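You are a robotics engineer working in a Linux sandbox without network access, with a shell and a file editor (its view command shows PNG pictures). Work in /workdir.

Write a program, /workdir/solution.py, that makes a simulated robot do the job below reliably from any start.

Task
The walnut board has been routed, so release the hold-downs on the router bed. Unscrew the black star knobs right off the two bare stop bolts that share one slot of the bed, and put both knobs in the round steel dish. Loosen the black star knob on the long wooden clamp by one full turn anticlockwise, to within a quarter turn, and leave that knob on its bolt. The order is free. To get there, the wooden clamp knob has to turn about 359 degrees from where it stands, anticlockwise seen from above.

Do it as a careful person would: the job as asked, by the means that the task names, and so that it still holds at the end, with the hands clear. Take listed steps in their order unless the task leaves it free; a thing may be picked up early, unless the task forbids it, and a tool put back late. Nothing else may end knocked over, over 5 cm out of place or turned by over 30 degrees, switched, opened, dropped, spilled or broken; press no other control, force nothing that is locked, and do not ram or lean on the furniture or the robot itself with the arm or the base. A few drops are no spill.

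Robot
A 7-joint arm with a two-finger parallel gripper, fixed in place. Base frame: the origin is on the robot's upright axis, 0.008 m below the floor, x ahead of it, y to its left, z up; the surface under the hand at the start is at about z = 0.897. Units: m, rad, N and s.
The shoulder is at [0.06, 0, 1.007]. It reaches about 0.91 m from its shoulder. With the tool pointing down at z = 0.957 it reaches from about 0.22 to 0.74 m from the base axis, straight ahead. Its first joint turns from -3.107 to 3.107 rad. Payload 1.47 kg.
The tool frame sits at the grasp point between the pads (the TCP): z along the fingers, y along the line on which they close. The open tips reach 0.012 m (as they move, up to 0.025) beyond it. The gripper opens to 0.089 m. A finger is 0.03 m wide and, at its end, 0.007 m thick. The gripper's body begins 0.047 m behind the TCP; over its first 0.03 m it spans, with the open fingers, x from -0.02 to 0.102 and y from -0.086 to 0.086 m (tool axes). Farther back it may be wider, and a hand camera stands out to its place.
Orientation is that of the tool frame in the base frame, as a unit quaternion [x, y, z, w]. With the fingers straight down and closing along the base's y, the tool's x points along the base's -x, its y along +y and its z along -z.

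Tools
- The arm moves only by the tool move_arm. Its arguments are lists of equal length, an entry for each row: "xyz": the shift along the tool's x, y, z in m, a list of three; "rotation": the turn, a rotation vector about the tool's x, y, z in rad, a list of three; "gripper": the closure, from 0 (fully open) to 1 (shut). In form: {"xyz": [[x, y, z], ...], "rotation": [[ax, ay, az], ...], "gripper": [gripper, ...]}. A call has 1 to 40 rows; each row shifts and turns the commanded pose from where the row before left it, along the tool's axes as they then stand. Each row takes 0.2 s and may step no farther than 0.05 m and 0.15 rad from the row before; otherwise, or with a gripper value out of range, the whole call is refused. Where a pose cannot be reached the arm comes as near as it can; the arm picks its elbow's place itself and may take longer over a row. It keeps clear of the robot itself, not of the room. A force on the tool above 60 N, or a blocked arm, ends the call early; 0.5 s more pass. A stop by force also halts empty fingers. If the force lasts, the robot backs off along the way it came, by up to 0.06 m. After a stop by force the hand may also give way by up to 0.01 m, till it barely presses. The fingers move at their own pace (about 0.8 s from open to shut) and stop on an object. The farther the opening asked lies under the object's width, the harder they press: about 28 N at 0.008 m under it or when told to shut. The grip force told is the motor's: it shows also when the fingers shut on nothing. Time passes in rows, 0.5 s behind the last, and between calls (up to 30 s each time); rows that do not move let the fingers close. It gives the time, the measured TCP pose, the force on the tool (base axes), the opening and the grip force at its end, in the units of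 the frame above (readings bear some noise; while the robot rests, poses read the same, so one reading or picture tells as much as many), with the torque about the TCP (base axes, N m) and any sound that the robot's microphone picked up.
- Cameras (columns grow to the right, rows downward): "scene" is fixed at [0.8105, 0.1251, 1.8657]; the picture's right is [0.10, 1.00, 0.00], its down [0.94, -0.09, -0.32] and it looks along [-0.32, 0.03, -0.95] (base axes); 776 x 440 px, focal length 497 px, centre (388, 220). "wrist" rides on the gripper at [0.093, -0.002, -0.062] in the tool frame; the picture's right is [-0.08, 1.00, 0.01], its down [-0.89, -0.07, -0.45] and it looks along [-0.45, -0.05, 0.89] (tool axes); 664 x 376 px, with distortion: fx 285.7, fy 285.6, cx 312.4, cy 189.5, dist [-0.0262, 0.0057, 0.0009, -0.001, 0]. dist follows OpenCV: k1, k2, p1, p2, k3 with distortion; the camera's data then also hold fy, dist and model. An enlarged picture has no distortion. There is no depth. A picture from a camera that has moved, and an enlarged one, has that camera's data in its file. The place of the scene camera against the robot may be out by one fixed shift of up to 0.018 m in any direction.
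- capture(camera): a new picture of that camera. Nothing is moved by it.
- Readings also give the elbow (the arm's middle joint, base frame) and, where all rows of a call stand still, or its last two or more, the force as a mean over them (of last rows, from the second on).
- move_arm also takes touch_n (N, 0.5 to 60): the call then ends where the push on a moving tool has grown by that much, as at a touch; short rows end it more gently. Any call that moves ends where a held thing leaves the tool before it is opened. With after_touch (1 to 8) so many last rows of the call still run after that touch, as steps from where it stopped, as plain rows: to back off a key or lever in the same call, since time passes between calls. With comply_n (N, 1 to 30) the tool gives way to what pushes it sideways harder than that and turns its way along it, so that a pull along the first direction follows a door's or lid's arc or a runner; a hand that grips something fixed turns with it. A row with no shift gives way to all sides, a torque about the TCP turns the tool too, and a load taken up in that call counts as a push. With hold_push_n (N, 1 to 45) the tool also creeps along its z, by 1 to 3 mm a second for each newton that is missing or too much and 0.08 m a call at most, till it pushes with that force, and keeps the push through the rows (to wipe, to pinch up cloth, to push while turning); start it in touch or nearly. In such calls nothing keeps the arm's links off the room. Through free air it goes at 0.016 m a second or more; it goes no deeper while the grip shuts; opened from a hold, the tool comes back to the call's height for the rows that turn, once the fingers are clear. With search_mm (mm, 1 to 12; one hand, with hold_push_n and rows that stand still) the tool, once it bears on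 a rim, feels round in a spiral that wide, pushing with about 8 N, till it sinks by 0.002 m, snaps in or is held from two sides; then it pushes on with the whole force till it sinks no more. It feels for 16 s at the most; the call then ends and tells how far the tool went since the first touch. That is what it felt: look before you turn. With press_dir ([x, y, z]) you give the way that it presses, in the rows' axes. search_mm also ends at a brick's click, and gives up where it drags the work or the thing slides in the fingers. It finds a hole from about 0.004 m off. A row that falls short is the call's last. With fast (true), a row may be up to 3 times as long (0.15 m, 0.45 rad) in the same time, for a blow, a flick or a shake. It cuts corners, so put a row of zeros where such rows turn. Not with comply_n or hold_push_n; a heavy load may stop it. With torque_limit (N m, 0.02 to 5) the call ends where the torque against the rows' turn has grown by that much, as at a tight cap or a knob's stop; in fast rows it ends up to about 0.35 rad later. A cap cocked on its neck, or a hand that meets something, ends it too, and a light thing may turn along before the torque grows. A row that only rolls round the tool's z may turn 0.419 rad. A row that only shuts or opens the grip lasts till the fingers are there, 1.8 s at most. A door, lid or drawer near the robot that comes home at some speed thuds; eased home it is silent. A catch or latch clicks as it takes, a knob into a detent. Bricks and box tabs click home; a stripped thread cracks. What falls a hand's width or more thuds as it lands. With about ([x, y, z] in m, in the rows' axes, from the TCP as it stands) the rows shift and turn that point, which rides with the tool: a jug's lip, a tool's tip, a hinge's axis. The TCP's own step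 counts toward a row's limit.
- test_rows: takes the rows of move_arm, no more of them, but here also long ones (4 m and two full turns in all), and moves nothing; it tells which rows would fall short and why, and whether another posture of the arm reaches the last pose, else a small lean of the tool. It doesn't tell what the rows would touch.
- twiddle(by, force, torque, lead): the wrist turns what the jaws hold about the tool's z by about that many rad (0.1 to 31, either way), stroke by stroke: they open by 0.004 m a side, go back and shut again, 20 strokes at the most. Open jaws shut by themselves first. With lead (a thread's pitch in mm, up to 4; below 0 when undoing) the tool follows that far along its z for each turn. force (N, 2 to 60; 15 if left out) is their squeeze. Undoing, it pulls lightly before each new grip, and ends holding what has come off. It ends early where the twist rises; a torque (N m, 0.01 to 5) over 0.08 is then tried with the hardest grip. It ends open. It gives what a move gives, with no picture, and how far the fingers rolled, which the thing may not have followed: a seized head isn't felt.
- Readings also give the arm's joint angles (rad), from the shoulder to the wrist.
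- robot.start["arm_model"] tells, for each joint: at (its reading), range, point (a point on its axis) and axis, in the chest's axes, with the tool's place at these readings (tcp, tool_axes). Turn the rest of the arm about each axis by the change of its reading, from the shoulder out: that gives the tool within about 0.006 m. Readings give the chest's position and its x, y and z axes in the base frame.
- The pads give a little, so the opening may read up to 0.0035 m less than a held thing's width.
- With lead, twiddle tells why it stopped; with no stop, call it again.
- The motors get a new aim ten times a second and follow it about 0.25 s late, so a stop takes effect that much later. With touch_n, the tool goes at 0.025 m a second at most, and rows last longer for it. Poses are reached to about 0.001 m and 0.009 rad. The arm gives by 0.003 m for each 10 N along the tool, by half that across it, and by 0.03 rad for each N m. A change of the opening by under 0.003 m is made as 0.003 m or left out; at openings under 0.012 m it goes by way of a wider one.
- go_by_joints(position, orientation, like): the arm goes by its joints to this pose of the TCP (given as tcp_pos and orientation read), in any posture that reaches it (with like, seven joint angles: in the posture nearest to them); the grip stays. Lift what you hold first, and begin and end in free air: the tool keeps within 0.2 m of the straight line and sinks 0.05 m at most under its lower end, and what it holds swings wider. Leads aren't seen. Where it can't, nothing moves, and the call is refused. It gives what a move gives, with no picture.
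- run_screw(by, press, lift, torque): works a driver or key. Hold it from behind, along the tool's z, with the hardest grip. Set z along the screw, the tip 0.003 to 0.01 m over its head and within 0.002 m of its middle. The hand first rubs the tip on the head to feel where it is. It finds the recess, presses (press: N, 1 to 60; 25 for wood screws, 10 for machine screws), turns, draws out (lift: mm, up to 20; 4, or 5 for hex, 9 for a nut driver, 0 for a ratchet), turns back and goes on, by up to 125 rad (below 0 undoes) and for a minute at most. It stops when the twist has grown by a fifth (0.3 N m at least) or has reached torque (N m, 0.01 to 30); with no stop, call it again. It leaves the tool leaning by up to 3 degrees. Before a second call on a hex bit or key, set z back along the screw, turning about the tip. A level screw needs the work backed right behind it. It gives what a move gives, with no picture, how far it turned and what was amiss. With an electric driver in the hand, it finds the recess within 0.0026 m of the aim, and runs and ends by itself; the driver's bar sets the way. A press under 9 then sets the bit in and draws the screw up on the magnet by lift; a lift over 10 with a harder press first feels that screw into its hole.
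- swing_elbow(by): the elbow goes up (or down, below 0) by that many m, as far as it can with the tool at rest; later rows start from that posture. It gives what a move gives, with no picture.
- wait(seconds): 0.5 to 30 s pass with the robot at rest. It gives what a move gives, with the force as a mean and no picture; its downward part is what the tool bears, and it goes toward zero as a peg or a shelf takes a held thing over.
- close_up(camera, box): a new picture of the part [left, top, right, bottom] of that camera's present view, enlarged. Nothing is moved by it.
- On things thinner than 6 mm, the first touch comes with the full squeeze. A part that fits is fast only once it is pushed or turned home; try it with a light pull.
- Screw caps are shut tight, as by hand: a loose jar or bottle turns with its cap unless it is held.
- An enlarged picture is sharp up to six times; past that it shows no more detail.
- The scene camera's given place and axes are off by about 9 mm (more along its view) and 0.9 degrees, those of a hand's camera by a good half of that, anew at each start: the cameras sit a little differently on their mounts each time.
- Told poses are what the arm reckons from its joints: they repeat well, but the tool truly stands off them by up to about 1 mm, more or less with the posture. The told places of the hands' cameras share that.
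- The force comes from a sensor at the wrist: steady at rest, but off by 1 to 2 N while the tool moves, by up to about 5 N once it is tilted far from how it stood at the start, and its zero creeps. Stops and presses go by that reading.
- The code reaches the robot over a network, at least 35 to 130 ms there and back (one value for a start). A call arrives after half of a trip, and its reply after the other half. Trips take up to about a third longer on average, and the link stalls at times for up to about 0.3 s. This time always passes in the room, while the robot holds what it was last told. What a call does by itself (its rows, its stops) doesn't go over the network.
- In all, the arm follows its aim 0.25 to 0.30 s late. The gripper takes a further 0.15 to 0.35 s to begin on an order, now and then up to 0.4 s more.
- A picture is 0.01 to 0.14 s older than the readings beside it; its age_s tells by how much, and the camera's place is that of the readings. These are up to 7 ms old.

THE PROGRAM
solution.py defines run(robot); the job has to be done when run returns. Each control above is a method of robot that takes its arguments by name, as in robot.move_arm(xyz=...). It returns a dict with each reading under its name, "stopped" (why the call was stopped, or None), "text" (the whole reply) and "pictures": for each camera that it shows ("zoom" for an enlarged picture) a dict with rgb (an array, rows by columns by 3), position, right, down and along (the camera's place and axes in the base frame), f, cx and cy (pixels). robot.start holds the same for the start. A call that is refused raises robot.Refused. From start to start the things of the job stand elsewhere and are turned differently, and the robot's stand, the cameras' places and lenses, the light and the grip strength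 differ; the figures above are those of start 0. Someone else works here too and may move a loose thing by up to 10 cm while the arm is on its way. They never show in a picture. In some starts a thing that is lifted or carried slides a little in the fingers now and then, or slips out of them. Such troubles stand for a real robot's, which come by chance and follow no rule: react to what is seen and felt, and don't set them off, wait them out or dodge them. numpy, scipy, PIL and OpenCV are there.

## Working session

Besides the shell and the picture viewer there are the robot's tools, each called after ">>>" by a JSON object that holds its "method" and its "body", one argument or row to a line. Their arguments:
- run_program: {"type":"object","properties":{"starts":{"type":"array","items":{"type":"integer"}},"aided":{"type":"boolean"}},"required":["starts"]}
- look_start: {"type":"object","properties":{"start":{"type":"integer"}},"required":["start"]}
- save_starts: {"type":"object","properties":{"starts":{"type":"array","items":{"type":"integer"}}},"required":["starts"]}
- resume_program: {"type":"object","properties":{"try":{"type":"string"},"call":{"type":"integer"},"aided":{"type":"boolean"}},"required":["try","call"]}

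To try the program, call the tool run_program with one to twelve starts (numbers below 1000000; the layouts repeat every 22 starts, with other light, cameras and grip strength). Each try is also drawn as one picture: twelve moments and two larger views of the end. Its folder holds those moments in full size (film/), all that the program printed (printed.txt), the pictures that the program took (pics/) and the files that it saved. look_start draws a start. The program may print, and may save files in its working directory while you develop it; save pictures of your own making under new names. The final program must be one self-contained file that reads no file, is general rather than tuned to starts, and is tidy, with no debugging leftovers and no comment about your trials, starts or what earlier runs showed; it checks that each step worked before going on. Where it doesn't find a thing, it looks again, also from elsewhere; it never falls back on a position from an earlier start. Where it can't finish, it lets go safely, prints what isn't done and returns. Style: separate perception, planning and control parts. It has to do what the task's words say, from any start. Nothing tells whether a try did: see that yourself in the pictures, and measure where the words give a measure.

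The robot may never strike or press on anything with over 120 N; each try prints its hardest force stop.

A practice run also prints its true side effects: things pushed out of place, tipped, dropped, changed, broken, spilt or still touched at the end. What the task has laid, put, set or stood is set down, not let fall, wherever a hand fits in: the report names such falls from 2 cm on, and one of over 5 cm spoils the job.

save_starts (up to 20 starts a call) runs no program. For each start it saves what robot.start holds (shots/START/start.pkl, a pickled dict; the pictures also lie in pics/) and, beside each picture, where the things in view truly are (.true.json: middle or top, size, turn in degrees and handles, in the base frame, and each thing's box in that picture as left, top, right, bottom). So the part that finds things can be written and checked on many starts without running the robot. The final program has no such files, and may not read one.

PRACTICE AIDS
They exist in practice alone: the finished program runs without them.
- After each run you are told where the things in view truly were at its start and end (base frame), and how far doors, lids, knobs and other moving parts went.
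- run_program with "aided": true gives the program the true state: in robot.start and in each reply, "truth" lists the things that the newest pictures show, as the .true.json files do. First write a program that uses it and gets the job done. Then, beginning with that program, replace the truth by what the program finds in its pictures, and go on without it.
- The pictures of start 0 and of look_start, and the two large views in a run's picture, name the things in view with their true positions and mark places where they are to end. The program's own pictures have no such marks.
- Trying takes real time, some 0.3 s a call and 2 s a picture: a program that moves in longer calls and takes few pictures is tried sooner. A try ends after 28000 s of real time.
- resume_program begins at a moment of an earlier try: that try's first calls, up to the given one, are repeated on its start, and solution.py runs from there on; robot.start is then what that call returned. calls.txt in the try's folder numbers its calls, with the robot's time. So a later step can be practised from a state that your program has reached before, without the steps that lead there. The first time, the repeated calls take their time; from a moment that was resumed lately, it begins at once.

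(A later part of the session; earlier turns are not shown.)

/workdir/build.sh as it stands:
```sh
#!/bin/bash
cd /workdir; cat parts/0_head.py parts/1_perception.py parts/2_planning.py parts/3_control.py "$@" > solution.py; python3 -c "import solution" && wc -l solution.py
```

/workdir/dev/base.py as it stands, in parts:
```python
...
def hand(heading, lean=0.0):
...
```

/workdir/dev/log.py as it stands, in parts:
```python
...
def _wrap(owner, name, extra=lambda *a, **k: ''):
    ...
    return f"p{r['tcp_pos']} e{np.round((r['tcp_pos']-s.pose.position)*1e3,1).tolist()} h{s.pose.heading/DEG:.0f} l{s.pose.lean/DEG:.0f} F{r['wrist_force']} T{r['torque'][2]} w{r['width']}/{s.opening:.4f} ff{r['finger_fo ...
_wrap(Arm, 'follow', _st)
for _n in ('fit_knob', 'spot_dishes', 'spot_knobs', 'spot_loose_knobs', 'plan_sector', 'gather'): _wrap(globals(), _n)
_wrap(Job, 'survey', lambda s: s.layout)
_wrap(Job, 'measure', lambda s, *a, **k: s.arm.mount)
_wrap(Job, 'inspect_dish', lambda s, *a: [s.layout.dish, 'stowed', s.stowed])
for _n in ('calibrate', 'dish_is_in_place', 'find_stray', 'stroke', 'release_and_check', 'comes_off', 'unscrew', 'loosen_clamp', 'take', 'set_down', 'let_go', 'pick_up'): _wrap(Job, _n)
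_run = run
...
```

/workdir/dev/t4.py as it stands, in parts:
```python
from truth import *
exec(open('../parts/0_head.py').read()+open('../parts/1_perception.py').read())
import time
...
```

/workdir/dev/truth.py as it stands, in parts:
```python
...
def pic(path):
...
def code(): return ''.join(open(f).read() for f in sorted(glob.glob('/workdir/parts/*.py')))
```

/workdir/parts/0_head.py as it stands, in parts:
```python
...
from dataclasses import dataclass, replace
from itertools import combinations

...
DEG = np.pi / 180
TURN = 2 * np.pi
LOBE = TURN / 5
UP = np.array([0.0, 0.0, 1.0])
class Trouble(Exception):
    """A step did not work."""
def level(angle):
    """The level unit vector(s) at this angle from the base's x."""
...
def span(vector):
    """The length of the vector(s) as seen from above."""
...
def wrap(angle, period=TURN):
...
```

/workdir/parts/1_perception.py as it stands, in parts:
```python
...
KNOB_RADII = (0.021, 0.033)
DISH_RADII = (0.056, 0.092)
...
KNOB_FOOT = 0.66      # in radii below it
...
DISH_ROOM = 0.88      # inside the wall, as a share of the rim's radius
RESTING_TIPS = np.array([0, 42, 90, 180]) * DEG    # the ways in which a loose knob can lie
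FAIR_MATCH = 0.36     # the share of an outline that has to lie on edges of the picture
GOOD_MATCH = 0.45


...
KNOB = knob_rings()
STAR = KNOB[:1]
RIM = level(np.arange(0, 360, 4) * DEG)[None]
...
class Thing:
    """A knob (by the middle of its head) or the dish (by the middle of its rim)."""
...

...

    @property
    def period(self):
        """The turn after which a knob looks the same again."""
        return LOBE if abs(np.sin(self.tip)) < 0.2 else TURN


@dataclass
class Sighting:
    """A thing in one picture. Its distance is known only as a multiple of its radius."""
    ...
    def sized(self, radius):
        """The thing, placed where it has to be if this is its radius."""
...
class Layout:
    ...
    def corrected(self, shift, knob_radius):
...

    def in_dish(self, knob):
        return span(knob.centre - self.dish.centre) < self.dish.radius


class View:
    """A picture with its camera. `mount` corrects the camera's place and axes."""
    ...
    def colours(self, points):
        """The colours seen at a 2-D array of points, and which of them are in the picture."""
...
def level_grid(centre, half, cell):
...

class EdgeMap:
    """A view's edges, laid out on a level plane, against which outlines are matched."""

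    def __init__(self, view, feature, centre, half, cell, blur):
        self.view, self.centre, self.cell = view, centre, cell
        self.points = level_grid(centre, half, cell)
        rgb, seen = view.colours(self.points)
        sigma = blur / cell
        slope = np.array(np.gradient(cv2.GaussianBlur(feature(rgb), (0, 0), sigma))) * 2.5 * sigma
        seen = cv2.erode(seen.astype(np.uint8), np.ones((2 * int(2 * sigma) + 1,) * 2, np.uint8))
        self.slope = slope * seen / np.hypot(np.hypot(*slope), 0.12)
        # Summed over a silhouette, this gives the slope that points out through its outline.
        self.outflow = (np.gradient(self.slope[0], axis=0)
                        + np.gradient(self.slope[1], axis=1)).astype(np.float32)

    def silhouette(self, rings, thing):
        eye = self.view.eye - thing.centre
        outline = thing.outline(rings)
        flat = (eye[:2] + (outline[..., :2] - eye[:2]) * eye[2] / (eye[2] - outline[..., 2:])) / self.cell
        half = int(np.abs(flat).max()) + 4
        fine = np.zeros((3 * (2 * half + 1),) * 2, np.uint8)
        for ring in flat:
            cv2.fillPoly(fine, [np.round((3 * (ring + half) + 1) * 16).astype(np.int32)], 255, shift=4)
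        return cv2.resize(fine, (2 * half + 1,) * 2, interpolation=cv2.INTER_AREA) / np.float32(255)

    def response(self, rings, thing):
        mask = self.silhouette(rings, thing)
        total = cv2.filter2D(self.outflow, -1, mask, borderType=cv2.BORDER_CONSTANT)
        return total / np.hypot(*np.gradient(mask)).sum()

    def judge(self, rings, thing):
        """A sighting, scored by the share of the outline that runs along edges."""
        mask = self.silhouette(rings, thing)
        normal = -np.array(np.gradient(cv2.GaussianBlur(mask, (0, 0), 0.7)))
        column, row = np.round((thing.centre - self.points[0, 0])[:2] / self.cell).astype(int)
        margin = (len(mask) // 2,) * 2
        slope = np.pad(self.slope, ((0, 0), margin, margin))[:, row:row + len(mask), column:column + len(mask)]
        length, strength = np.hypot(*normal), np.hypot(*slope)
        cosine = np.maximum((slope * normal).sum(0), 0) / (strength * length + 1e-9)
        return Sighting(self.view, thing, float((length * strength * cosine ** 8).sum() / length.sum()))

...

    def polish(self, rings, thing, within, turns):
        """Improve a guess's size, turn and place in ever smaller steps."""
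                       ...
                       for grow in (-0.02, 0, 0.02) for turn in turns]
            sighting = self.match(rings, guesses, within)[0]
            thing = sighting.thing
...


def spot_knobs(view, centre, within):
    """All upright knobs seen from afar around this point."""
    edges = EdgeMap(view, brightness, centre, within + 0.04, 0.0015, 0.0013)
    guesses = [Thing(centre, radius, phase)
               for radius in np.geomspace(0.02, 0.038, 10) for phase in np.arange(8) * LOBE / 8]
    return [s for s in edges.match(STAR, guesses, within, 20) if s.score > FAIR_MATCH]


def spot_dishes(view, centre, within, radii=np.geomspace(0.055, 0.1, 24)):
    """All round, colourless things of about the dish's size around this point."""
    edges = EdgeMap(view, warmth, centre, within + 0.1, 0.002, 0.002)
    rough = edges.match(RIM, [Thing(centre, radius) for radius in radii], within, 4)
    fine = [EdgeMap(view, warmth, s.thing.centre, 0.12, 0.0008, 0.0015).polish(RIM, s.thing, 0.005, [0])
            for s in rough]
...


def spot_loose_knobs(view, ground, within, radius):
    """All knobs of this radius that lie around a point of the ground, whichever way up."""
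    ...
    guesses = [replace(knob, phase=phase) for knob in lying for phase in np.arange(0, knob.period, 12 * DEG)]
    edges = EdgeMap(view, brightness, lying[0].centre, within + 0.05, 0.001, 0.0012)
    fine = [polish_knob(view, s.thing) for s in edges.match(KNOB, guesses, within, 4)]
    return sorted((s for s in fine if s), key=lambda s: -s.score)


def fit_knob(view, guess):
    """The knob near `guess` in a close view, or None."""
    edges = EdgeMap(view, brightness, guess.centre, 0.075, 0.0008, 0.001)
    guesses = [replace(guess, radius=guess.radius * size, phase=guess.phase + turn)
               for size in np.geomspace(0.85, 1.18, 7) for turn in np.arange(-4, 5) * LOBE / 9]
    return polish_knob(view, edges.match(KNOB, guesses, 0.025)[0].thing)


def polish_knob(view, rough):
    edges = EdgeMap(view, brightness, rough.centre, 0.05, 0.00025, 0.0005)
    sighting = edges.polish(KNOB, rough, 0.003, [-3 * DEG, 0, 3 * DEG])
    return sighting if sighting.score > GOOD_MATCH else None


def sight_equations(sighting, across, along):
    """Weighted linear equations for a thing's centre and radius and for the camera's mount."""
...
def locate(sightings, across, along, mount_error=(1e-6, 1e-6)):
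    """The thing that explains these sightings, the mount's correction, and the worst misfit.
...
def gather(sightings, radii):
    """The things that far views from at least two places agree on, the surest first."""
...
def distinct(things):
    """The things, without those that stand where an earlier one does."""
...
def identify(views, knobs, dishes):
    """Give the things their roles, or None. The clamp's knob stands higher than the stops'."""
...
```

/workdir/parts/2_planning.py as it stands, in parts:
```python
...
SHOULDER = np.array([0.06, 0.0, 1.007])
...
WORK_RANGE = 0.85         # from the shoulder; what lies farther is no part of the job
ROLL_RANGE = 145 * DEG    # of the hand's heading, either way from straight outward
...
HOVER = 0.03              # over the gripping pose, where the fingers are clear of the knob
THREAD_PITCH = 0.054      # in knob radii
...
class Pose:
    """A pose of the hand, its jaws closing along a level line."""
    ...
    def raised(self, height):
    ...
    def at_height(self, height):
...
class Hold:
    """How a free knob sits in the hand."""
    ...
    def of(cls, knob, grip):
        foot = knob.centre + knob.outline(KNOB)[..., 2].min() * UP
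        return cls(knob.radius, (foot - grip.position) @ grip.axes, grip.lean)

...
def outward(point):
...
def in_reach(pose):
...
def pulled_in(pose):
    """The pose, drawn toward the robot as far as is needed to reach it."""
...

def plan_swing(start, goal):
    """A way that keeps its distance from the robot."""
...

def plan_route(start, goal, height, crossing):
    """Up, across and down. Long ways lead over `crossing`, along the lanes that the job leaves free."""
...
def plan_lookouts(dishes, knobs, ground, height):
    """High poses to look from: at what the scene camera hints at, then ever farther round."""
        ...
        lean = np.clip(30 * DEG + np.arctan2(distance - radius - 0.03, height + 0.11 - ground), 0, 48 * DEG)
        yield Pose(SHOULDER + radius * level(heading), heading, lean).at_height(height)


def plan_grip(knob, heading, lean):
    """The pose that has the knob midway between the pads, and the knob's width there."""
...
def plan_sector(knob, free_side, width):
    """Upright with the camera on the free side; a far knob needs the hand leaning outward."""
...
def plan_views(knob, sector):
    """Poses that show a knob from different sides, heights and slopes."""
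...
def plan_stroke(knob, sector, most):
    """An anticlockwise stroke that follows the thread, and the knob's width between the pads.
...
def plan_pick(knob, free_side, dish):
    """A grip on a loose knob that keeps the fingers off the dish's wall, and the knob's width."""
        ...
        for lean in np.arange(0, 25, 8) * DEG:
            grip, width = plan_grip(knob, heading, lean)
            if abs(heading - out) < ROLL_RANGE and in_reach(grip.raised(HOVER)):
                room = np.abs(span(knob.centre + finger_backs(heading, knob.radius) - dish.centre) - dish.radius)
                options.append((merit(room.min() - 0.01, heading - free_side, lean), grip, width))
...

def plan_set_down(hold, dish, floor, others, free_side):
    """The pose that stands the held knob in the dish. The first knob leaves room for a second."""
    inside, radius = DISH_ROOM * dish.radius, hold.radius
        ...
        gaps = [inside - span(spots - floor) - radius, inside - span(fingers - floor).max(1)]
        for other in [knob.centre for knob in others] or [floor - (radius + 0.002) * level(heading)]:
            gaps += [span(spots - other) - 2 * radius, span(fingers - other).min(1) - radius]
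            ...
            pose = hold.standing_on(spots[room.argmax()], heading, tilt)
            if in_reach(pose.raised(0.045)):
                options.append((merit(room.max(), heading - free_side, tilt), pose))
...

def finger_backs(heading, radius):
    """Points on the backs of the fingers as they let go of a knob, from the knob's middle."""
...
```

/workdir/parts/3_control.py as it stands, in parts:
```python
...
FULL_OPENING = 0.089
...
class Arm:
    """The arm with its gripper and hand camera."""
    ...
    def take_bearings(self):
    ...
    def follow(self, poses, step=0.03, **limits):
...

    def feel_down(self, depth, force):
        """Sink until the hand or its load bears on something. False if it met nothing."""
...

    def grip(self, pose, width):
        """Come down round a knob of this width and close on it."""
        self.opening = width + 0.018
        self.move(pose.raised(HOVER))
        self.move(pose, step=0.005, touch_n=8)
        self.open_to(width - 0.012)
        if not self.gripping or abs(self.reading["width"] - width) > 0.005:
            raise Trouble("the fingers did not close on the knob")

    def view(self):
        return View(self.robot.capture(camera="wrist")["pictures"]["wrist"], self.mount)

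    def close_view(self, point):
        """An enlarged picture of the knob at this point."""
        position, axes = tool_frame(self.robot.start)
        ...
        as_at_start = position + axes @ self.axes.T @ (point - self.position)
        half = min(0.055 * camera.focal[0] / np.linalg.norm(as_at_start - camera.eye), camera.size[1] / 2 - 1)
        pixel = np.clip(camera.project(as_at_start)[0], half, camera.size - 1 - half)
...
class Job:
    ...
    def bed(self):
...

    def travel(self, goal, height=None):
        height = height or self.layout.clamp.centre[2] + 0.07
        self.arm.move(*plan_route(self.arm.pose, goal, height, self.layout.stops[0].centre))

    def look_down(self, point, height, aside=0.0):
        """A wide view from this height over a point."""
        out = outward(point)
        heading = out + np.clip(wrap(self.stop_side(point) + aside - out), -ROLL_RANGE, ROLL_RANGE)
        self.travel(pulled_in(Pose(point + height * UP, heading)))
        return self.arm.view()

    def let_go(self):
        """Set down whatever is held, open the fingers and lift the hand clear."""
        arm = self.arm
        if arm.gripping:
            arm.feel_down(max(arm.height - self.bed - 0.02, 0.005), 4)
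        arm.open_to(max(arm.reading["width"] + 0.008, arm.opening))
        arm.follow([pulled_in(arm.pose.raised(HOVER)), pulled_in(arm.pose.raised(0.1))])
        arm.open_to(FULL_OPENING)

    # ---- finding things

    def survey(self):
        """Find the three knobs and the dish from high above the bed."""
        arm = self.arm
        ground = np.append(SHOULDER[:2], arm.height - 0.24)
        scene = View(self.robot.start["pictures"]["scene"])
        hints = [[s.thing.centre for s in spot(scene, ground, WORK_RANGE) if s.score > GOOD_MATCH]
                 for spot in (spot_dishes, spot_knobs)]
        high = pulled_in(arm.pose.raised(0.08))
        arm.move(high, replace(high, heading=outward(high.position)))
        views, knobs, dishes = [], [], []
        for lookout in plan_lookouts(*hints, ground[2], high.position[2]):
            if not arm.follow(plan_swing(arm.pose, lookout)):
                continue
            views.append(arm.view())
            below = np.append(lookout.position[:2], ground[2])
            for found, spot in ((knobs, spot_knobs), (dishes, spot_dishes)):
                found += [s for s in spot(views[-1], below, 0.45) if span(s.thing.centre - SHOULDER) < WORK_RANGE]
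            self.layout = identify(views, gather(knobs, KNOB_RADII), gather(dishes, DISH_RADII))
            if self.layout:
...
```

```bash
cd /workdir && cp parts/1_perception.py dev/per1.py && python3 - <<'E'
s=open('parts/1_perception.py').read()
old=s[s.index('class EdgeMap'):s.index('    def polish(self')]
new='''class EdgeMap:
    """A view's edges, laid out on a level plane, against which outlines are matched.

    An edge counts in full where the feature rises from the thing to its
    surroundings, and with the weight `reverse` where it falls.
    """
    DIRECTIONS = 32
    SAMPLES = 100

    def __init__(self, view, feature, centre, within, extent, cell, blur, reverse=0.0):
        self.view, self.cell = view, cell
        self.places = level_grid(centre, within, cell)
        self.allowed = span(self.places - centre) <= within
        rgb, seen = view.colours(level_grid(centre, within + extent, cell))
        self.margin = (len(seen) - len(self.places)) // 2
        sigma = blur / cell
        dy, dx = np.gradient(cv2.GaussianBlur(feature(rgb), (0, 0), sigma) * 2.5 * sigma)
        seen = cv2.erode(seen.astype(np.uint8), np.ones((2 * int(2 * sigma) + 1,) * 2, np.uint8))
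        slope = np.hypot(dx, dy)
        strength = 255 * seen * slope / np.hypot(slope, 0.12)
        degrees = np.round(np.arctan2(dy, dx) / DEG).astype(int)
        cosines = np.cos(np.arange(360) * DEG - np.arange(self.DIRECTIONS)[:, None] * TURN / self.DIRECTIONS)
        weights = cosines ** 8 * np.where(cosines > 0, 1, reverse)
        self.edges = [(strength * weight[degrees]).astype(np.uint8) for weight in weights]

    def silhouette(self, rings, thing):
        """Evenly spread cells of the thing's outline as it falls on the plane, and their normals."""
        eye = self.view.eye - thing.centre
        outline = thing.outline(rings)
        flat = eye[:2] + (outline[..., :2] - eye[:2]) * eye[2] / (eye[2] - outline[..., 2:])
        scale = 200 / np.abs(flat).max()
        mask = np.zeros((405, 405), np.uint8)
        for ring in flat:
            cv2.fillPoly(mask, [np.round(ring * scale + 202).astype(np.int32)], 1)
        contour = max(cv2.findContours(mask, cv2.RETR_EXTERNAL, cv2.CHAIN_APPROX_NONE)[0], key=len)[:, 0]
        picks = np.linspace(0, len(contour), self.SAMPLES, endpoint=False).astype(int)
        dx, dy = (np.roll(contour, -6, axis=0) - np.roll(contour, 6, axis=0))[picks].T
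        normals = np.round(np.arctan2(dx, -dy) / TURN * self.DIRECTIONS).astype(int)
        return np.round((contour[picks] - 202) / scale / self.cell).astype(int), normals

    def scores(self, rings, thing):
        """For each place, the share of the outline that runs along edges."""
        total = np.zeros(self.allowed.shape, np.uint16)
        cells, normals = self.silhouette(rings, thing)
        for (column, row), normal in zip(cells.clip(-self.margin, self.margin) + self.margin, normals):
            total += self.edges[normal][row:row + len(total), column:column + len(total)]
        return total * self.allowed / np.float32(255 * self.SAMPLES)

    def match(self, rings, guesses, count=1):
        """Try each guess at each place; the best sightings come first."""
        best = np.zeros(self.allowed.shape, np.float32)
        choice = np.zeros(best.shape, int)
        for index, guess in enumerate(guesses):
            scores = self.scores(rings, guess)
            choice[scores > best] = index
            best = np.maximum(best, scores)
        found = []
        for _ in range(count):
            peak = np.unravel_index(best.argmax(), best.shape)
            thing = replace(guesses[choice[peak]], centre=self.places[peak].copy())
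            found.append(Sighting(self.view, thing, float(best[peak])))
            best[span(self.places - thing.centre) < 0.025] = 0
        return found

'''
s=s.replace(old,new)
s=s.replace("def polish(self, rings, thing, within, turns):","def polish(self, rings, thing, turns):").replace("self.match(rings, guesses, within)[0]","self.match(rings, guesses)[0]")
s=s.replace("EdgeMap(view, brightness, centre, within + 0.04, 0.0015, 0.0013)","EdgeMap(view, brightness, centre, within, 0.04, 0.0015, 0.0013)").replace("edges.match(STAR, guesses, within, 20)","edges.match(STAR, guesses, 8)")
s=s.replace("EdgeMap(view, warmth, centre, within + 0.1, 0.002, 0.002)","EdgeMap(view, warmth, centre, within, 0.11, 0.002, 0.002)").replace("for radius in radii], within, 4)","for radius in radii], 3)")
s=s.replace("EdgeMap(view, warmth, s.thing.centre, 0.12, 0.0008, 0.0015).polish(RIM, s.thing, 0.005, [0])","EdgeMap(view, warmth, s.thing.centre, 0.005, 0.11, 0.0008, 0.0015).polish(RIM, s.thing, [0])")
s=s.replace("EdgeMap(view, brightness, lying[0].centre, within + 0.05, 0.001, 0.0012)","EdgeMap(view, brightness, lying[0].centre, within, 0.05, 0.0008, 0.0009, 0.7)").replace("edges.match(KNOB, guesses, within, 4)","edges.match(KNOB, guesses, 4)")
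s=s.replace("EdgeMap(view, brightness, guess.centre, 0.075, 0.0008, 0.001)","EdgeMap(view, brightness, guess.centre, 0.025, 0.05, 0.0008, 0.001, 0.7)").replace("edges.match(KNOB, guesses, 0.025)[0]","edges.match(KNOB, guesses)[0]")
s=s.replace("EdgeMap(view, brightness, rough.centre, 0.05, 0.00025, 0.0005)","EdgeMap(view, brightness, rough.centre, 0.003, 0.05, 0.00025, 0.0005, 0.7)").replace("edges.polish(KNOB, rough, 0.003, [","edges.polish(KNOB, rough, [")
open('parts/1_perception.py','w').write(s)
E
cd dev && sed -i 's/^rng=/GOOD_MATCH=0.3;FAIR_MATCH=0.3;rng=/' t4.py && python3 t4.py; cat > t5.py <<'E'
from truth import *
exec(code());GOOD_MATCH=0.2
import time
for f,c,R in(('007_start48/pics/028',[0.6103,-0.0216,0.818],.0244),('007_start48/pics/175',[0.5411,0.0031,0.818],.0244),('007_start48/pics/300',[0.5411,0.0031,0.818],.0244),('007_start48/pics/302',[0.5411,0.0031,0.818],.0244),('007_start47/pics/392',[0.7226,0.0247,0.936],.028),('007_start47/pics/394',[0.7226,0.0247,0.936],.028)):
    v=View(pic(f'../runs/{f}_wrist.png'));c=np.array(c);t=time.time()
    print([(round(s.score,2),np.round((s.thing.centre-c)[:2]*1e3).tolist(),round(s.thing.tip/DEG)) for s in spot_loose_knobs(v,c,0.06,R)],round(time.time()-t,1))
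E
python3 t5.py
```

```text
3 front [0.79, 0.82, 0.75, 0.8, 0.76] [-0.1  0.6 -0.4] 28.35 mis 1.4 t 0.5
3 rear [0.83, 0.82, 0.82] [-1.  -0.2  0.2] 28.08 mis 0.6 t 0.3
3 clamp [0.68, 0.65, 0.77] [-0.7 -0.4  0.7] 27.85 mis 0.7 t 0.2
    dz 0.044 []
    dz 0.044 [(0.42, [-7.6, 8.8], 69.9)]
    dz 0.087 [(0.6, [-3.2, 3.2], 71.3)]
    dz 0.027 [(0.5, [-6.0, 8.0], 69.0)]
    dz 0.027 [(0.55, [-3.2, 4.8], 69.2)]
    dz 0.094 [(0.66, [-3.2, 3.2], 72.0)]
  dish [-0.4 -1.  -1.1] 75.5 [0.15, 0.147, 0.049] 1.0
  scene [(0.71, [0.61, 0.21]), (0.66, [0.72, 0.32]), (0.56, [0.51, 0.59]), (0.35, [0.34, 0.32]), (0.32, [0.33, 0.14]), (0.32, [0.76, -0.3]), (0.32, [0.4, 0.23]), (0.3, [0.33, 0.8]), (0.54, [0.74, 0.01])] 2.2
5 front [0.81, 0.84, 0.75, 0.8, 0.78] [ 0.2  0.6 -1. ] 25.21 mis 0.9 t 0.4
5 rear [0.8, 0.83, 0.79, 0.81, 0.82] [ 0.1  0.7 -0.9] 25.17 mis 1.2 t 0.4
5 clamp [0.67, 0.71, 0.83, 0.79, 0.76] [-0.4 -0.1 -1.1] 25.04 mis 1.4 t 0.4
    dz 0.050 [(0.5, [-13.2, 18.0], 67.0)]
    dz 0.044 [(0.49, [-9.2, 8.8], 66.6)]
    dz 0.100 [(0.63, [-3.2, 2.8], 69.5)]
    dz 0.040 [(0.55, [-6.0, 6.0], 67.1)]
    dz 0.040 [(0.43, [-3.6, 2.8], 68.1)]
    dz 0.100 [(0.67, [-2.8, 2.8], 69.5)]
  dish [-1.3 -1.9 -3.5] 73.4 [0.146, 0.142, 0.037] 1.5
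  scene [(0.72, [0.49, 0.26]), (0.69, [0.57, 0.36]), (0.43, [0.36, 0.57]), (0.38, [0.37, 0.26]), (0.33, [0.15, 0.38]), (0.32, [0.58, -0.14]), (0.3, [0.34, 0.27]), (0.3, [0.75, -0.06]), (0.65, [0.57, 0.1])] 2.2
13 front [0.79, 0.82, 0.76, 0.8, 0.74] [ 0.   0.5 -0.7] 24.86 mis 0.8 t 0.4
13 rear [0.79, 0.81, 0.77, 0.8, 0.78] [ 0.4  0.5 -0.5] 24.84 mis 1.6 t 0.4
13 clamp [0.61, 0.62, 0.81, 0.78, 0.77] [ 0.7 -0.3 -0.4] 24.71 mis 2.1 t 0.4
    dz 0.047 [(0.34, [-2.0, 24.4], 68.9)]
    dz 0.045 [(0.57, [0.0, 10.8], 71.3)]
    dz 0.100 [(0.74, [0.0, 4.0], 72.8), (0.31, [0.0, 25.2], 53.6)]
    dz 0.040 [(0.67, [-0.8, 8.0], 70.5)]
    dz 0.039 [(0.7, [0.0, 4.0], 70.6)]
    dz 0.100 [(0.75, [0.0, 4.0], 72.8)]
  dish [-0.7 -0.  -1.4] 75.6 [0.15, 0.146, 0.042] 2.0
  scene [(0.59, [0.61, 0.27]), (0.59, [0.5, 0.18]), (0.38, [0.43, 0.52]), (0.37, [-0.08, 0.17]), (0.31, [0.03, 0.37]), (0.31, [0.01, 0.46]), (0.3, [0.01, 0.28]), (0.66, [0.5, -0.04])] 2.1
[] 0.3
[(0.58, [-6.0, 16.0], 42)] 0.3
[(0.55, [-5.0, -34.0], 0), (0.45, [-9.0, 20.0], 42), (0.24, [21.0, -55.0], 90), (0.24, [53.0, -22.0], 90)] 0.3
[(0.52, [-6.0, 16.0], 42), (0.39, [-2.0, -36.0], 42)] 0.3
[(0.53, [-21.0, 23.0], 0), (0.38, [-7.0, -34.0], 180)] 0.3
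[(0.54, [-21.0, 24.0], 180), (0.36, [-7.0, -33.0], 180), (0.31, [-3.0, -1.0], 90)] 0.3
```

```bash
cd /workdir && cat > dev/x1.py <<'E'

def run(robot):
    arm=Arm(robot);arm.opening=0.0341
    def show():
        T={t['name']:t for c in('scene','wrist') for t in robot.capture(camera=c)['truth']}
        print(arm.reading['time_s'],arm.reading['tcp_pos'],arm.reading['width'],[T[n] for n in('front stop knob',) if n in T],arm.reading['stopped'])
    arm.move(Pose(np.array([0.61,-0.02,0.95]),10*DEG))
    arm.reading = robot.go_by_joints(position=arm.reading['tcp_pos'], orientation=arm.reading['orientation'], like=[0,0,0,2,0,1,-0.2])
    print(arm.reading['time_s'],arm.reading['joint angles'])
    arm.take_bearings()
    arm.move(Pose(np.array([0.61,-0.02,0.905]),0*DEG,80*DEG))
    arm.open_to(0.089)
    arm.move(Pose(np.array([0.61,-0.02,0.96]),60*DEG));show()
E
./build.sh dev/x1.py
```

```text
971 solution.py
```

>>> {"method": "resume_program", "body": {
  "try": "007_start48",
  "call": 129,
  "aided": true
}}

```text
start 48: the program crashed; ended at 276 s after 2 calls; force stops 0; side effects: front stop/cap is still touched; picture: runs/014_start48/film.png
truly, at the start (base frame, m): front stop bolt middle [0.547, 0.179, 0.814], slid to -0.4188 (shut -0.426, open 0.891); knob dish middle [0.61, -0.02, 0.826], turned -166.0 degrees; rear stop bolt middle [0.644, 0.263, 0.814], slid to -0.577 (shut -0.713, open 0.604); wooden clamp knob middle [0.475, 0.492, 0.865], turned to -129.2 degrees (shut -180.0, open 1800.0); front stop knob middle [0.547, 0.18, 0.832], turned -49.0 degrees; lid middle [0.763, -0.205, 1.026], turned -128.0 degrees; mineral spirits middle [0.763, -0.205, 0.92], turned -128.0 degrees; rear stop knob middle [0.645, 0.263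, 0.832], turned -49.0 degrees; brush cup middle [0.822, 0.128, 0.854], turned -132.0 degrees; seat slat middle [0.836, 0.018, 0.812], turned 25.0 degrees; seat slat middle [0.891, -0.043, 0.823], turned 42.0 degrees; seat slat middle [0.887, -0.043, 0.812], turned 39.0 degrees; spiral bit middle [0.884, -0.163, 0.813], turned -93.0 degrees
truly, at the end (base frame, m): front stop bolt middle [0.548, 0.179, 0.814], slid to -0.4187 (shut -0.426, open 0.891); knob dish middle [0.61, -0.02, 0.826], turned -166.0 degrees; wooden clamp knob middle [0.475, 0.492, 0.865], turned to -129.2 degrees (shut -180.0, open 1800.0); front stop knob middle [0.608, -0.021, 0.939], turned -82.0 degrees; mineral spirits middle [0.763, -0.205, 0.92], turned -128.0 degrees; lid middle [0.763, -0.205, 1.026], turned -128.0 degrees; seat slat middle [0.836, 0.018, 0.812], turned 25.0 degrees; brush cup middle [0.822, 0.128, 0.854], turned -132.0 degrees; rear stop knob middle [0.645, 0.263, 0.832], turned -49.0 degrees; seat slat middle [0.891, -0.043, 0.823], turned 42.0 degrees; seat slat middle [0.887, -0.043, 0.812], turned 39.0 degrees; spiral bit middle [0.884, -0.163, 0.813], turned -93.0 degrees; eraser middle [0.902, 0.179, 0.812], turned -45.0 degrees
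truly, parts that move: front stop bolt slides from -426 (shut) to 891 (open) mm: -418.8 at the start, -418.8 to -418.7 on the way, -418.7 at the end; rear stop bolt slides from -713 (shut) to 604 (open) mm: -577 at the start, -577 to -577 on the way, -577 at the end; wooden clamp knob turns from -180 (shut) to 1800 (open) degrees: -129.2 at the start, -129.2 to -129.2 on the way, -129.2 at the end; wooden clamp arm turns from 0 (shut) to 80 (open) degrees: 0 at the start, 0 to 0 on the way, 0 at the end; jog wheel turns from 0 (shut) to 360 (open) degrees: 0 at the start, 0 to 0 on the way, 0 at the end; step selector dial turns from -35 (shut) to 35 (open) degrees: 0 at the start, 0 to 0 on the way, 0 at the end; primary mouse button slides from 0 (shut) to 1 (open) mm: -0 at the start, -0 to -0 on the way, -0 at the end; secondary mouse button slides from 0 (shut) to 1 (open) mm: -0 at the start, -0 to -0 on the way, -0 at the end
Traceback (most recent call last):
  File "solution.py", line 966, in run
    arm.reading = robot.go_by_joints(position=arm.reading['tcp_pos'], orientation=arm.reading['orientation'], like=[0,0,0,2,0,1,-0.2])
                  ~~~~~~~~~~~~~~~~~~^^^^^^^^^^^^^^^^^^^^^^^^^^^^^^^^^^^^^^^^^^^^^^^^^^^^^^^^^^^^^^^^^^^^^^^^^^^^^^^^^^^^^^^^^^^^^^^^^^
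Refused: it found no way there; nothing moved
```

```bash
cd /workdir && python3 - <<'E'
s=open('parts/1_perception.py').read()
old=s[s.index('    def polish(self'):s.index('def sight_equations')]
new='''    def polish(self, rings, thing, turns=(0,), tips=(0,)):
        """Improve a guess's size, attitude and place in ever smaller steps."""
        for step in (1, 0.5, 0.25, 0.125):
            guesses = [Thing(thing.centre, thing.radius * (1 + step * grow),
                             thing.phase + step * turn * DEG, thing.tip + step * tip * DEG)
                       for grow, turn, tip in product((0, -0.02, 0.02), turns, tips)]
            sighting = self.match(rings, guesses)[0]
            thing = sighting.thing
        return sighting


def best_first(sightings, least=0.0):
    return sorted((s for s in sightings if s.score > least), key=lambda s: -s.score)


def resized(thing, smallest, largest):
    """The thing in sizes between these multiples of its own."""
    count = 1 + int(np.log(largest / smallest) / 0.035)
    return [replace(thing, radius=thing.radius * size) for size in np.geomspace(smallest, largest, count)]


def all_turns(knobs):
    return [replace(knob, phase=phase) for knob in knobs for phase in np.arange(0, knob.period, 8 * DEG)]


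def spot_knobs(view, centre, within):
    """All upright knobs seen from afar around this point."""
    edges = EdgeMap(view, brightness, centre, within, 0.04, 0.0015, 0.0013)
    guesses = all_turns(Thing(centre, radius) for radius in np.geomspace(0.02, 0.038, 12))
    return best_first(edges.match(STAR, guesses, 8), FAIR_MATCH)


def spot_dishes(view, centre, within, radii=np.geomspace(0.055, 0.1, 24), least=FAIR_MATCH):
    """All round, colourless things of about the dish's size around this point."""
    edges = EdgeMap(view, warmth, centre, within, 0.11, 0.002, 0.002)
    rough = edges.match(RIM, [Thing(centre, radius) for radius in radii], 3)
    return best_first((EdgeMap(view, warmth, s.thing.centre, 0.005, 0.11, 0.0008, 0.0015).polish(RIM, s.thing)
                       for s in rough), least)


def fit_knobs(view, guesses, within, count=1):
    """Up to `count` knobs in a close view, within this distance of where they are guessed to be."""
    def polish(rough):
        edges = EdgeMap(view, brightness, rough.centre, 0.003, 0.045, 0.00025, 0.0005, reverse=0.7)
        return edges.polish(KNOB, rough, (0, -3, 3), (0,) if rough.period == LOBE else (0, -8, 8))

    edges = EdgeMap(view, brightness, guesses[0].centre, within, 0.045, 0.0008, 0.001, reverse=0.7)
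    return best_first((polish(s.thing) for s in edges.match(KNOB, guesses, count)), GOOD_MATCH)


def spot_loose_knobs(view, ground, within, radius):
    """All knobs of this radius that lie around a point of the ground, whichever way up."""
    lying = [Thing(ground + KNOB_FOOT * radius * UP, radius, tip=tip) for tip in RESTING_TIPS]
    return best_first(s for knob in lying for s in fit_knobs(view, all_turns(resized(knob, 0.93, 1.12)), within, 3))


def reconcile(views, sightings):
    """Sightings of one knob in all views, in that attitude among the sighted ones which suits them best."""
    options = [[fit for view in views for fit in fit_knobs(view, resized(s.thing, 0.9, 1.12), 0.025)]
               for s in sightings]
    return max(options, key=lambda fits: sum(fit.score for fit in fits), default=[])


'''
s=s.replace(old,new)
s=s.replace('''    def in_dish(self, knob):
        return span(knob.centre - self.dish.centre) < self.dish.radius
''','''    def in_dish(self, knob):
        return span(knob.centre - self.dish.centre) < self.dish.radius - 0.01
''')
open('parts/1_perception.py','w').write(s)
s=open('parts/0_head.py').read().replace('import combinations','import combinations, product');open('parts/0_head.py','w').write(s)

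s=open('parts/2_planning.py').read()
s=s.replace(s[s.index('def plan_swing'):s.index('def plan_route')],'')
s=s.replace('''        yield Pose(SHOULDER + radius * level(heading), heading, lean).at_height(height)
''','''        yield pulled_in(Pose(SHOULDER + radius * level(heading), heading, lean).at_height(height))


def plan_look(point, height, side, lean):
    """A pose over a point with the camera toward `side`. A leaning hand looks more steeply down."""
    out = outward(point)
    heading = out + np.clip(wrap(side - out), -ROLL_RANGE, ROLL_RANGE)
    return pulled_in(Pose(point + height * UP - 0.1 * lean * level(heading), heading, lean))
''')
s=s.replace('''            grip, width = plan_grip(knob, heading, lean)
            if abs''','''            grip, width = plan_grip(knob, heading, lean)
            grip = grip.raised(max(0.0, 0.015 * (1 + np.sin(lean)) - knob.foot_depth))
            if abs''')
s=s.replace('''        foot = knob.centre + knob.outline(KNOB)[..., 2].min() * UP
        return cls(knob.radius, (foot - grip.position) @ grip.axes, grip.lean)''','''        return cls(knob.radius, (knob.centre - knob.foot_depth * UP - grip.position) @ grip.axes, grip.lean)''')
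s=s.replace('''def plan_set_down(hold, dish, floor, others, free_side):
    """The pose that stands the held knob in the dish. The first knob leaves room for a second."""''','''def plan_set_down(hold, dish, floor, others, first, free_side):
    """The pose that stands the held knob in the dish. The first goes on the camera's side."""''')
s=s.replace('''        for other in [knob.centre for knob in others] or [floor - (radius + 0.002) * level(heading)]:''','''        reserved = floor + (-1 if first else 1) * (radius + 0.002) * level(heading)
        for other in [knob.centre for knob in others] or [reserved]:''')
s=s.replace("if in_reach(pose.raised(0.045)):","if in_reach(pose.raised(0.05)):")
s=s.replace('''def finger_backs''','''def leaves_room(knob, dish):
    """Whether a second knob fits into the dish beside this one."""
    return span(knob.centre - dish.centre) + DISH_ROOM * dish.radius > 3 * knob.radius


def finger_backs''')
open('parts/2_planning.py','w').write(s)
s=open('parts/1_perception.py').read()
s=s.replace('''        return LOBE if abs(np.sin(self.tip)) < 0.2 else TURN
''','''        return LOBE if abs(np.sin(self.tip)) < 0.01 else TURN

    @property
    def foot_depth(self):
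        """How far a knob reaches down below its centre."""
        return -self.outline(KNOB)[..., 2].min()
''')
open('parts/1_perception.py','w').write(s)

s=open('parts/3_control.py').read()
s=s.replace('''    def feel_down(self''','''    def swing_to(self, pose):
        """Go through free air by the joints, into the posture that has the elbow on top."""
        out = outward(pose.position)
        try:
            self.reading = self.robot.go_by_joints(
                position=pose.position.tolist(), orientation=Rotation.from_matrix(pose.axes).as_quat().tolist(),
                like=[out, 0.0, 0.0, 2.0, 0.0, 1.0, float(out - pose.heading)])
        except self.robot.Refused:
            self.follow([pose])
        self.take_bearings()

    def feel_down(self''')
s=s.replace('''    @property
    def gripping(self):''','''    @property
    def twisted(self):
        """Whether the upper arm has rolled so far that the elbow is on its way to one side."""
        return abs(self.reading["joint angles"][2]) > 0.7

    @property
    def gripping(self):''')
old=s[s.index('    def grip(self'):s.index('    def view(self')]
s=s.replace(old,'''    def grip(self, pose, width):
        """Come down round a knob of this width and close on it. False if it is not in the grip."""
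        self.opening = width + 0.018
        self.move(pose.raised(HOVER))
        if self.follow([pose], step=0.005, touch_n=8):
            self.open_to(width - 0.012)
        return self.gripping

''')
s=s.replace('''    def close_view(self, point):
        """An enlarged picture of the knob at this point."""''','''    def close_view(self, point, extent=0.055):
        """An enlarged picture of what lies around this point."""''').replace("min(0.055 * camera","min(extent * camera")
s=s[:s.index('    def travel(self')]+'''    def travel(self, goal, height=None):
        arm = self.arm
        route = plan_route(arm.pose, goal, height or self.layout.clamp.centre[2] + 0.07, self.layout.stops[0].centre)
        if arm.twisted and not arm.gripping:
            arm.move(route[0])
            arm.swing_to(route[0])
        arm.move(*route)

    def look_down(self, point, height, aside, lean=18):
        """Put the hand over a point, its camera turned by `aside` degrees from the stop bolts."""
        self.travel(plan_look(point, height, self.stop_side(point) + aside * DEG, lean * DEG))

    def let_go(self):
        """Set down whatever is held, open the fingers and lift the hand clear."""
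        arm = self.arm
        if arm.gripping:
            arm.feel_down(max(arm.height - self.bed - 0.02, 0.005), 4)
        arm.open_to(max(arm.reading["width"] + 0.008, arm.opening))
        arm.follow([pulled_in(arm.pose.raised(HOVER)), pulled_in(arm.pose.raised(0.08))])
        arm.open_to(FULL_OPENING)

    # ---- finding things

    def survey(self):
        """Find the three knobs and the dish from high above the bed."""
        arm = self.arm
        ground = np.append(SHOULDER[:2], arm.height - 0.24)
        scene = View(self.robot.start["pictures"]["scene"])
        hints = [[s.thing.centre for s in spot(scene, ground, WORK_RANGE) if s.score > GOOD_MATCH]
                 for spot in (spot_dishes, spot_knobs)]
        arm.move(pulled_in(arm.pose.raised(0.08)))
        views, knobs, dishes = [], [], []
        for lookout in plan_lookouts(*hints, ground[2], arm.height):
            arm.swing_to(lookout)
            views.append(arm.view())
            below = np.append(lookout.position[:2], ground[2])
            for found, spot in ((knobs, spot_knobs), (dishes, spot_dishes)):
                found += [s for s in spot(views[-1], below, 0.45) if span(s.thing.centre - SHOULDER) < WORK_RANGE]
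            self.layout = identify(views, gather(knobs, KNOB_RADII), gather(dishes, DISH_RADII))
            if self.layout:
                return
        raise Trouble("the three knobs and the dish were not all found")

    def sight_all_round(self, knob, tips):
        """Sightings of a knob from close by and from several sides."""
        arm = self.arm
        arm.opening = FULL_OPENING
        sector = plan_sector(knob, self.clamp_side, 150 * DEG)
        self.travel(plan_views(knob, sector)[0])
        views, sightings = [], []
        for index in range(len(plan_views(knob, sector))):
            arm.move(plan_views(knob, sector)[index])
            views.append(arm.close_view(knob.centre))
            lying = [all_turns(resized(replace(knob, tip=tip), 0.85, 1.18)) for tip in tips]
            sightings += best_first(s for guesses in lying for s in fit_knobs(views[-1], guesses, 0.025))[:1]
            if sightings:
                knob = locate(sightings, *CLOSE_ERRORS)[0] if len(sightings) > 1 else sightings[0].thing
        sightings = reconcile(views, sightings)
        if len(sightings) < 3:
            raise Trouble("the knob was not seen from close by")
        return sightings

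    def calibrate(self):
        """Learn from one knob how the hand camera really sits, and the size of the knobs."""
        surveyed = self.layout.stops[0]
        knob, mount, misfit = locate(self.sight_all_round(surveyed, [0.0]), *CLOSE_ERRORS, MOUNT_ERRORS)
        if misfit > 6:
            raise Trouble("the close views of the knob disagree")
        self.arm.mount = mount
        self.layout = self.layout.corrected(knob.centre - surveyed.centre, knob.radius)

    def measure(self, knob, tips=(0.0,)):
        knob, _, misfit = locate(self.sight_all_round(knob, tips), *CLOSE_ERRORS)
        if misfit > 10:
            raise Trouble("the close views of the knob disagree")
        return knob

    def find_dish(self):
        """Find the dish anew, since it may have been moved. The hand ends looking into it."""
        def sight(dish, *look):
            self.look_down(dish.centre, *look)
            return spot_dishes(self.arm.view(), dish.centre, 0.16, dish.radius * np.geomspace(0.88, 1.13, 11))[:1]

        for height, aside, lean in ((0.1, 15, 0), (0.22, 30, 18), (0.22, -20, 0), (0.3, 0, 18)):
            sightings = sight(self.layout.dish, height, aside, lean)
            if sightings:
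                sightings += sight(sightings[0].thing, 0.12, aside - 45)
            if len(sightings) == 2:
                dish, _, misfit = locate(sightings, 0.001, 0.002)
                if misfit < 2.5 and DISH_RADII[0] < dish.radius < DISH_RADII[1]:
                    self.layout.dish = dish
                    return
        raise Trouble("the dish was not found")

    def inspect_dish(self, expected):
        """See where the dish is and which knobs lie in it."""
        self.find_dish()
        dish, floor, sightings = self.layout.dish, self.dish_floor, []
        for aside in (-30, 25, -80):
            if len(distinct(s.thing for s in best_first(sightings))) < expected:
                self.look_down(dish.centre, 0.12, aside)
                view = self.arm.close_view(floor, dish.radius + 0.015)
                sightings += spot_loose_knobs(view, floor, dish.radius - 0.01, self.layout.clamp.radius)
        self.stowed = distinct(s.thing for s in best_first(sightings))

    def dish_is_in_place(self):
        dish = self.layout.dish
        found = spot_dishes(self.arm.view(), dish.centre, 0.13, [dish.radius], least=0.2)
        return bool(found) and span(found[0].thing.centre - dish.centre) < 0.007

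    def find_stray(self, lost_at, on_bolts):
        """Search for a knob that is neither in the dish nor one of those still on their bolts."""
        layout = self.layout
        places = [lost_at, layout.dish.centre, *(stop.centre for stop in layout.stops)]
        for (height, aside), place in product(((0.2, 0), (0.3, -70)), places):
            ground = np.append(place[:2], self.bed)
            self.look_down(ground, height, aside)
            for sighting in spot_loose_knobs(self.arm.view(), ground, height, layout.clamp.radius):
                knob = sighting.sized(layout.clamp.radius)
                if not layout.in_dish(knob) and all(span(knob.centre - k.centre) > k.radius for k in on_bolts):
                    return knob
        raise Trouble("the knob is to be seen neither in the dish nor on the bed")

    # ---- turning knobs

    def stroke(self, knob, sector, most):
        """Grip the knob and turn it anticlockwise. Returns it as it should now stand."""
        (grip, *path), width = plan_stroke(knob, sector, most)
        if not self.arm.grip(grip, width):
            return knob
        self.arm.follow(path, torque_limit=1.5)
        turn = self.arm.pose.heading - grip.heading
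        rise = THREAD_PITCH * knob.radius * turn / TURN
        return replace(knob, centre=knob.centre + rise * UP, phase=knob.phase + turn)

    def comes_off(self):
        """Try the gripped knob with a light pull."""
        arm = self.arm
        seated, height = arm.pose, arm.height
        arm.follow([seated.raised(0.004)], step=0.002)
        free = arm.gripping and arm.height - height > 0.002 and arm.reading["wrist_force"][2] > -5
        arm.follow([seated])
        return free

    def release_and_check(self, expected):
        """Let go of a knob and see how it stands. It may have lagged behind the hand."""
        arm = self.arm
        was_gripped = arm.gripping
        arm.open_to(2 * expected.radius + 0.015)
        arm.move(pulled_in(arm.pose.raised(HOVER)))
        found = fit_knobs(arm.close_view(expected.centre), all_turns([expected]), 0.01)
        if was_gripped and found and span(found[0].thing.centre - expected.centre) < 0.004:
            seen = replace(expected, phase=found[0].thing.phase)
        else:
            seen = self.measure(expected)
        lag = (expected.phase - seen.phase + 7 * DEG) % LOBE - 7 * DEG
        return replace(seen, phase=expected.phase - lag)

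    def turn_knob(self, knob, angle, sweep, until_free=False):
        """Turn a knob anticlockwise in strokes of up to `sweep`, counting its turn on the knob itself."""
        sector = plan_sector(knob, self.clamp_side, min(sweep + 38 * DEG, 150 * DEG))
        goal, stalls = knob.phase + angle, 0
        while knob.phase < goal - 8 * DEG:
            turned = self.stroke(knob, sector, min(sweep, goal - knob.phase))
            if until_free and self.comes_off():
                return turned
            turned = self.release_and_check(turned)
            stalls += turned.phase < knob.phase + 5 * DEG
            if stalls > 3:
                raise Trouble("the knob does not turn")
            knob = turned
        return knob

    def loosen_clamp(self):
        self.turn_knob(self.measure(self.layout.clamp), TURN, 60 * DEG)

    # ---- carrying knobs

    def take(self, knob):
        """Get a knob into the hand, off its bolt or from wherever it lies."""
        arm = self.arm
        if knob.tip == 0 and knob.centre[2] > self.bed + knob.radius and not self.layout.in_dish(knob):
            knob = self.turn_knob(knob, 10 * TURN, 2 * LOBE, until_free=True)
        else:
            grip, width = plan_pick(knob, self.stop_side(knob.centre), self.layout.dish)
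            self.travel(grip.raised(HOVER))
            arm.grip(grip, width)
        if not arm.gripping:
            raise Trouble("the knob did not come into the hand")
        hold = Hold.of(knob, arm.pose)
        arm.move(arm.pose.raised(HOVER), step=0.005, touch_n=10)
        return hold

    def set_down(self, hold, already_in):
        """Carry the held knob to the dish, a little over the rim, and stand it on the floor."""
        arm = self.arm
        for _ in range(4):
            dish, floor = self.layout.dish, self.dish_floor
            goal = plan_set_down(hold, dish, floor, self.stowed, not already_in, self.stop_side(floor))
            depth = dish.centre[2] - floor[2] + 0.02
            above = goal.raised(depth)
            self.travel(above, above.position[2])
            if not arm.gripping:
                raise Trouble("the knob slipped out")
            if self.dish_is_in_place():
                touched = arm.feel_down(depth + 0.007, 3)
                if touched and arm.height < goal.position[2] + 0.013:
                    arm.open_to(arm.reading["width"] + 0.008)
                    arm.move(above)
                    return
                arm.move(above)
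            self.inspect_dish(already_in)
        raise Trouble("the knob found no footing in the dish")

    def clear_stop(self, index):
        """Bring the knob of a stop bolt into the dish, fetching it again if it goes astray."""
        layout = self.layout
        if not self.stowed:
            self.find_dish()
        knob, tips = layout.stops[index], [0.0]
        for _ in range(6):
            try:
                self.set_down(self.take(self.measure(knob, tips)), index)
            except Trouble as trouble:
                print(f"Looking for the knob again: {trouble}.")
                self.let_go()
            lost_at, tips = self.arm.position, RESTING_TIPS
            self.arm.opening = FULL_OPENING
            self.inspect_dish(index + 1)
            if len(self.stowed) <= index:
                knob = self.find_stray(lost_at, [layout.clamp, *layout.stops[index + 1:]])
            elif index == 0 and not leaves_room(self.stowed[0], layout.dish):
                knob = self.stowed.pop(0)
            else:
                return
        raise Trouble("the knob did not end up in the dish")


def run(robot):
    job = Job(robot)

    def attempt(what, *steps):
        try:
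            for step in steps:
                step()
            return True
        except (Trouble, robot.Refused) as trouble:
            print(f"Not done: {what}: {trouble}.")
            job.let_go()
            return False

    if attempt("releasing any of the hold-downs", job.survey, job.calibrate):
        done = [attempt("loosening the clamp's knob by one turn", job.loosen_clamp),
                attempt("putting the first stop knob in the dish", lambda: job.clear_stop(0)),
                attempt("putting the second stop knob in the dish", lambda: job.clear_stop(1))]
        if all(done):
            print("Done: the clamp is loosened by one turn and both stop knobs are in the dish.")
'''
open('parts/3_control.py','w').write(s)
s=open('parts/1_perception.py').read()
s=s.replace('''GOOD_MATCH = 0.45
''','''GOOD_MATCH = 0.47
CLOSE_ERRORS = (0.0004, 0.0012)    # of a close sighting, across and along its line of sight
MOUNT_ERRORS = (0.005, 0.008)      # of the hand camera's given place and axes
''').replace("FAIR_MATCH = 0.36","FAIR_MATCH = 0.38")
open('parts/1_perception.py','w').write(s)
s=open('dev/log.py').read()
s=s.replace("('fit_knob', 'spot_dishes',","('reconcile', 'spot_dishes',").replace("'unscrew', ","'turn_knob', 'find_dish', ").replace("_wrap(Arm, 'follow', _st)","_wrap(Arm, 'follow', _st); _wrap(Arm, 'swing_to', _st)").replace("_wrap(Job, 'measure', lambda s, *a, **k: s.arm.mount)","_wrap(Job, 'calibrate', lambda s, *a, **k: [s.layout, s.arm.mount])").replace("('calibrate', ","('measure', ")
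open('dev/log.py','w').write(s)
E
./build.sh dev/log.py
```

```text
1064 solution.py
```

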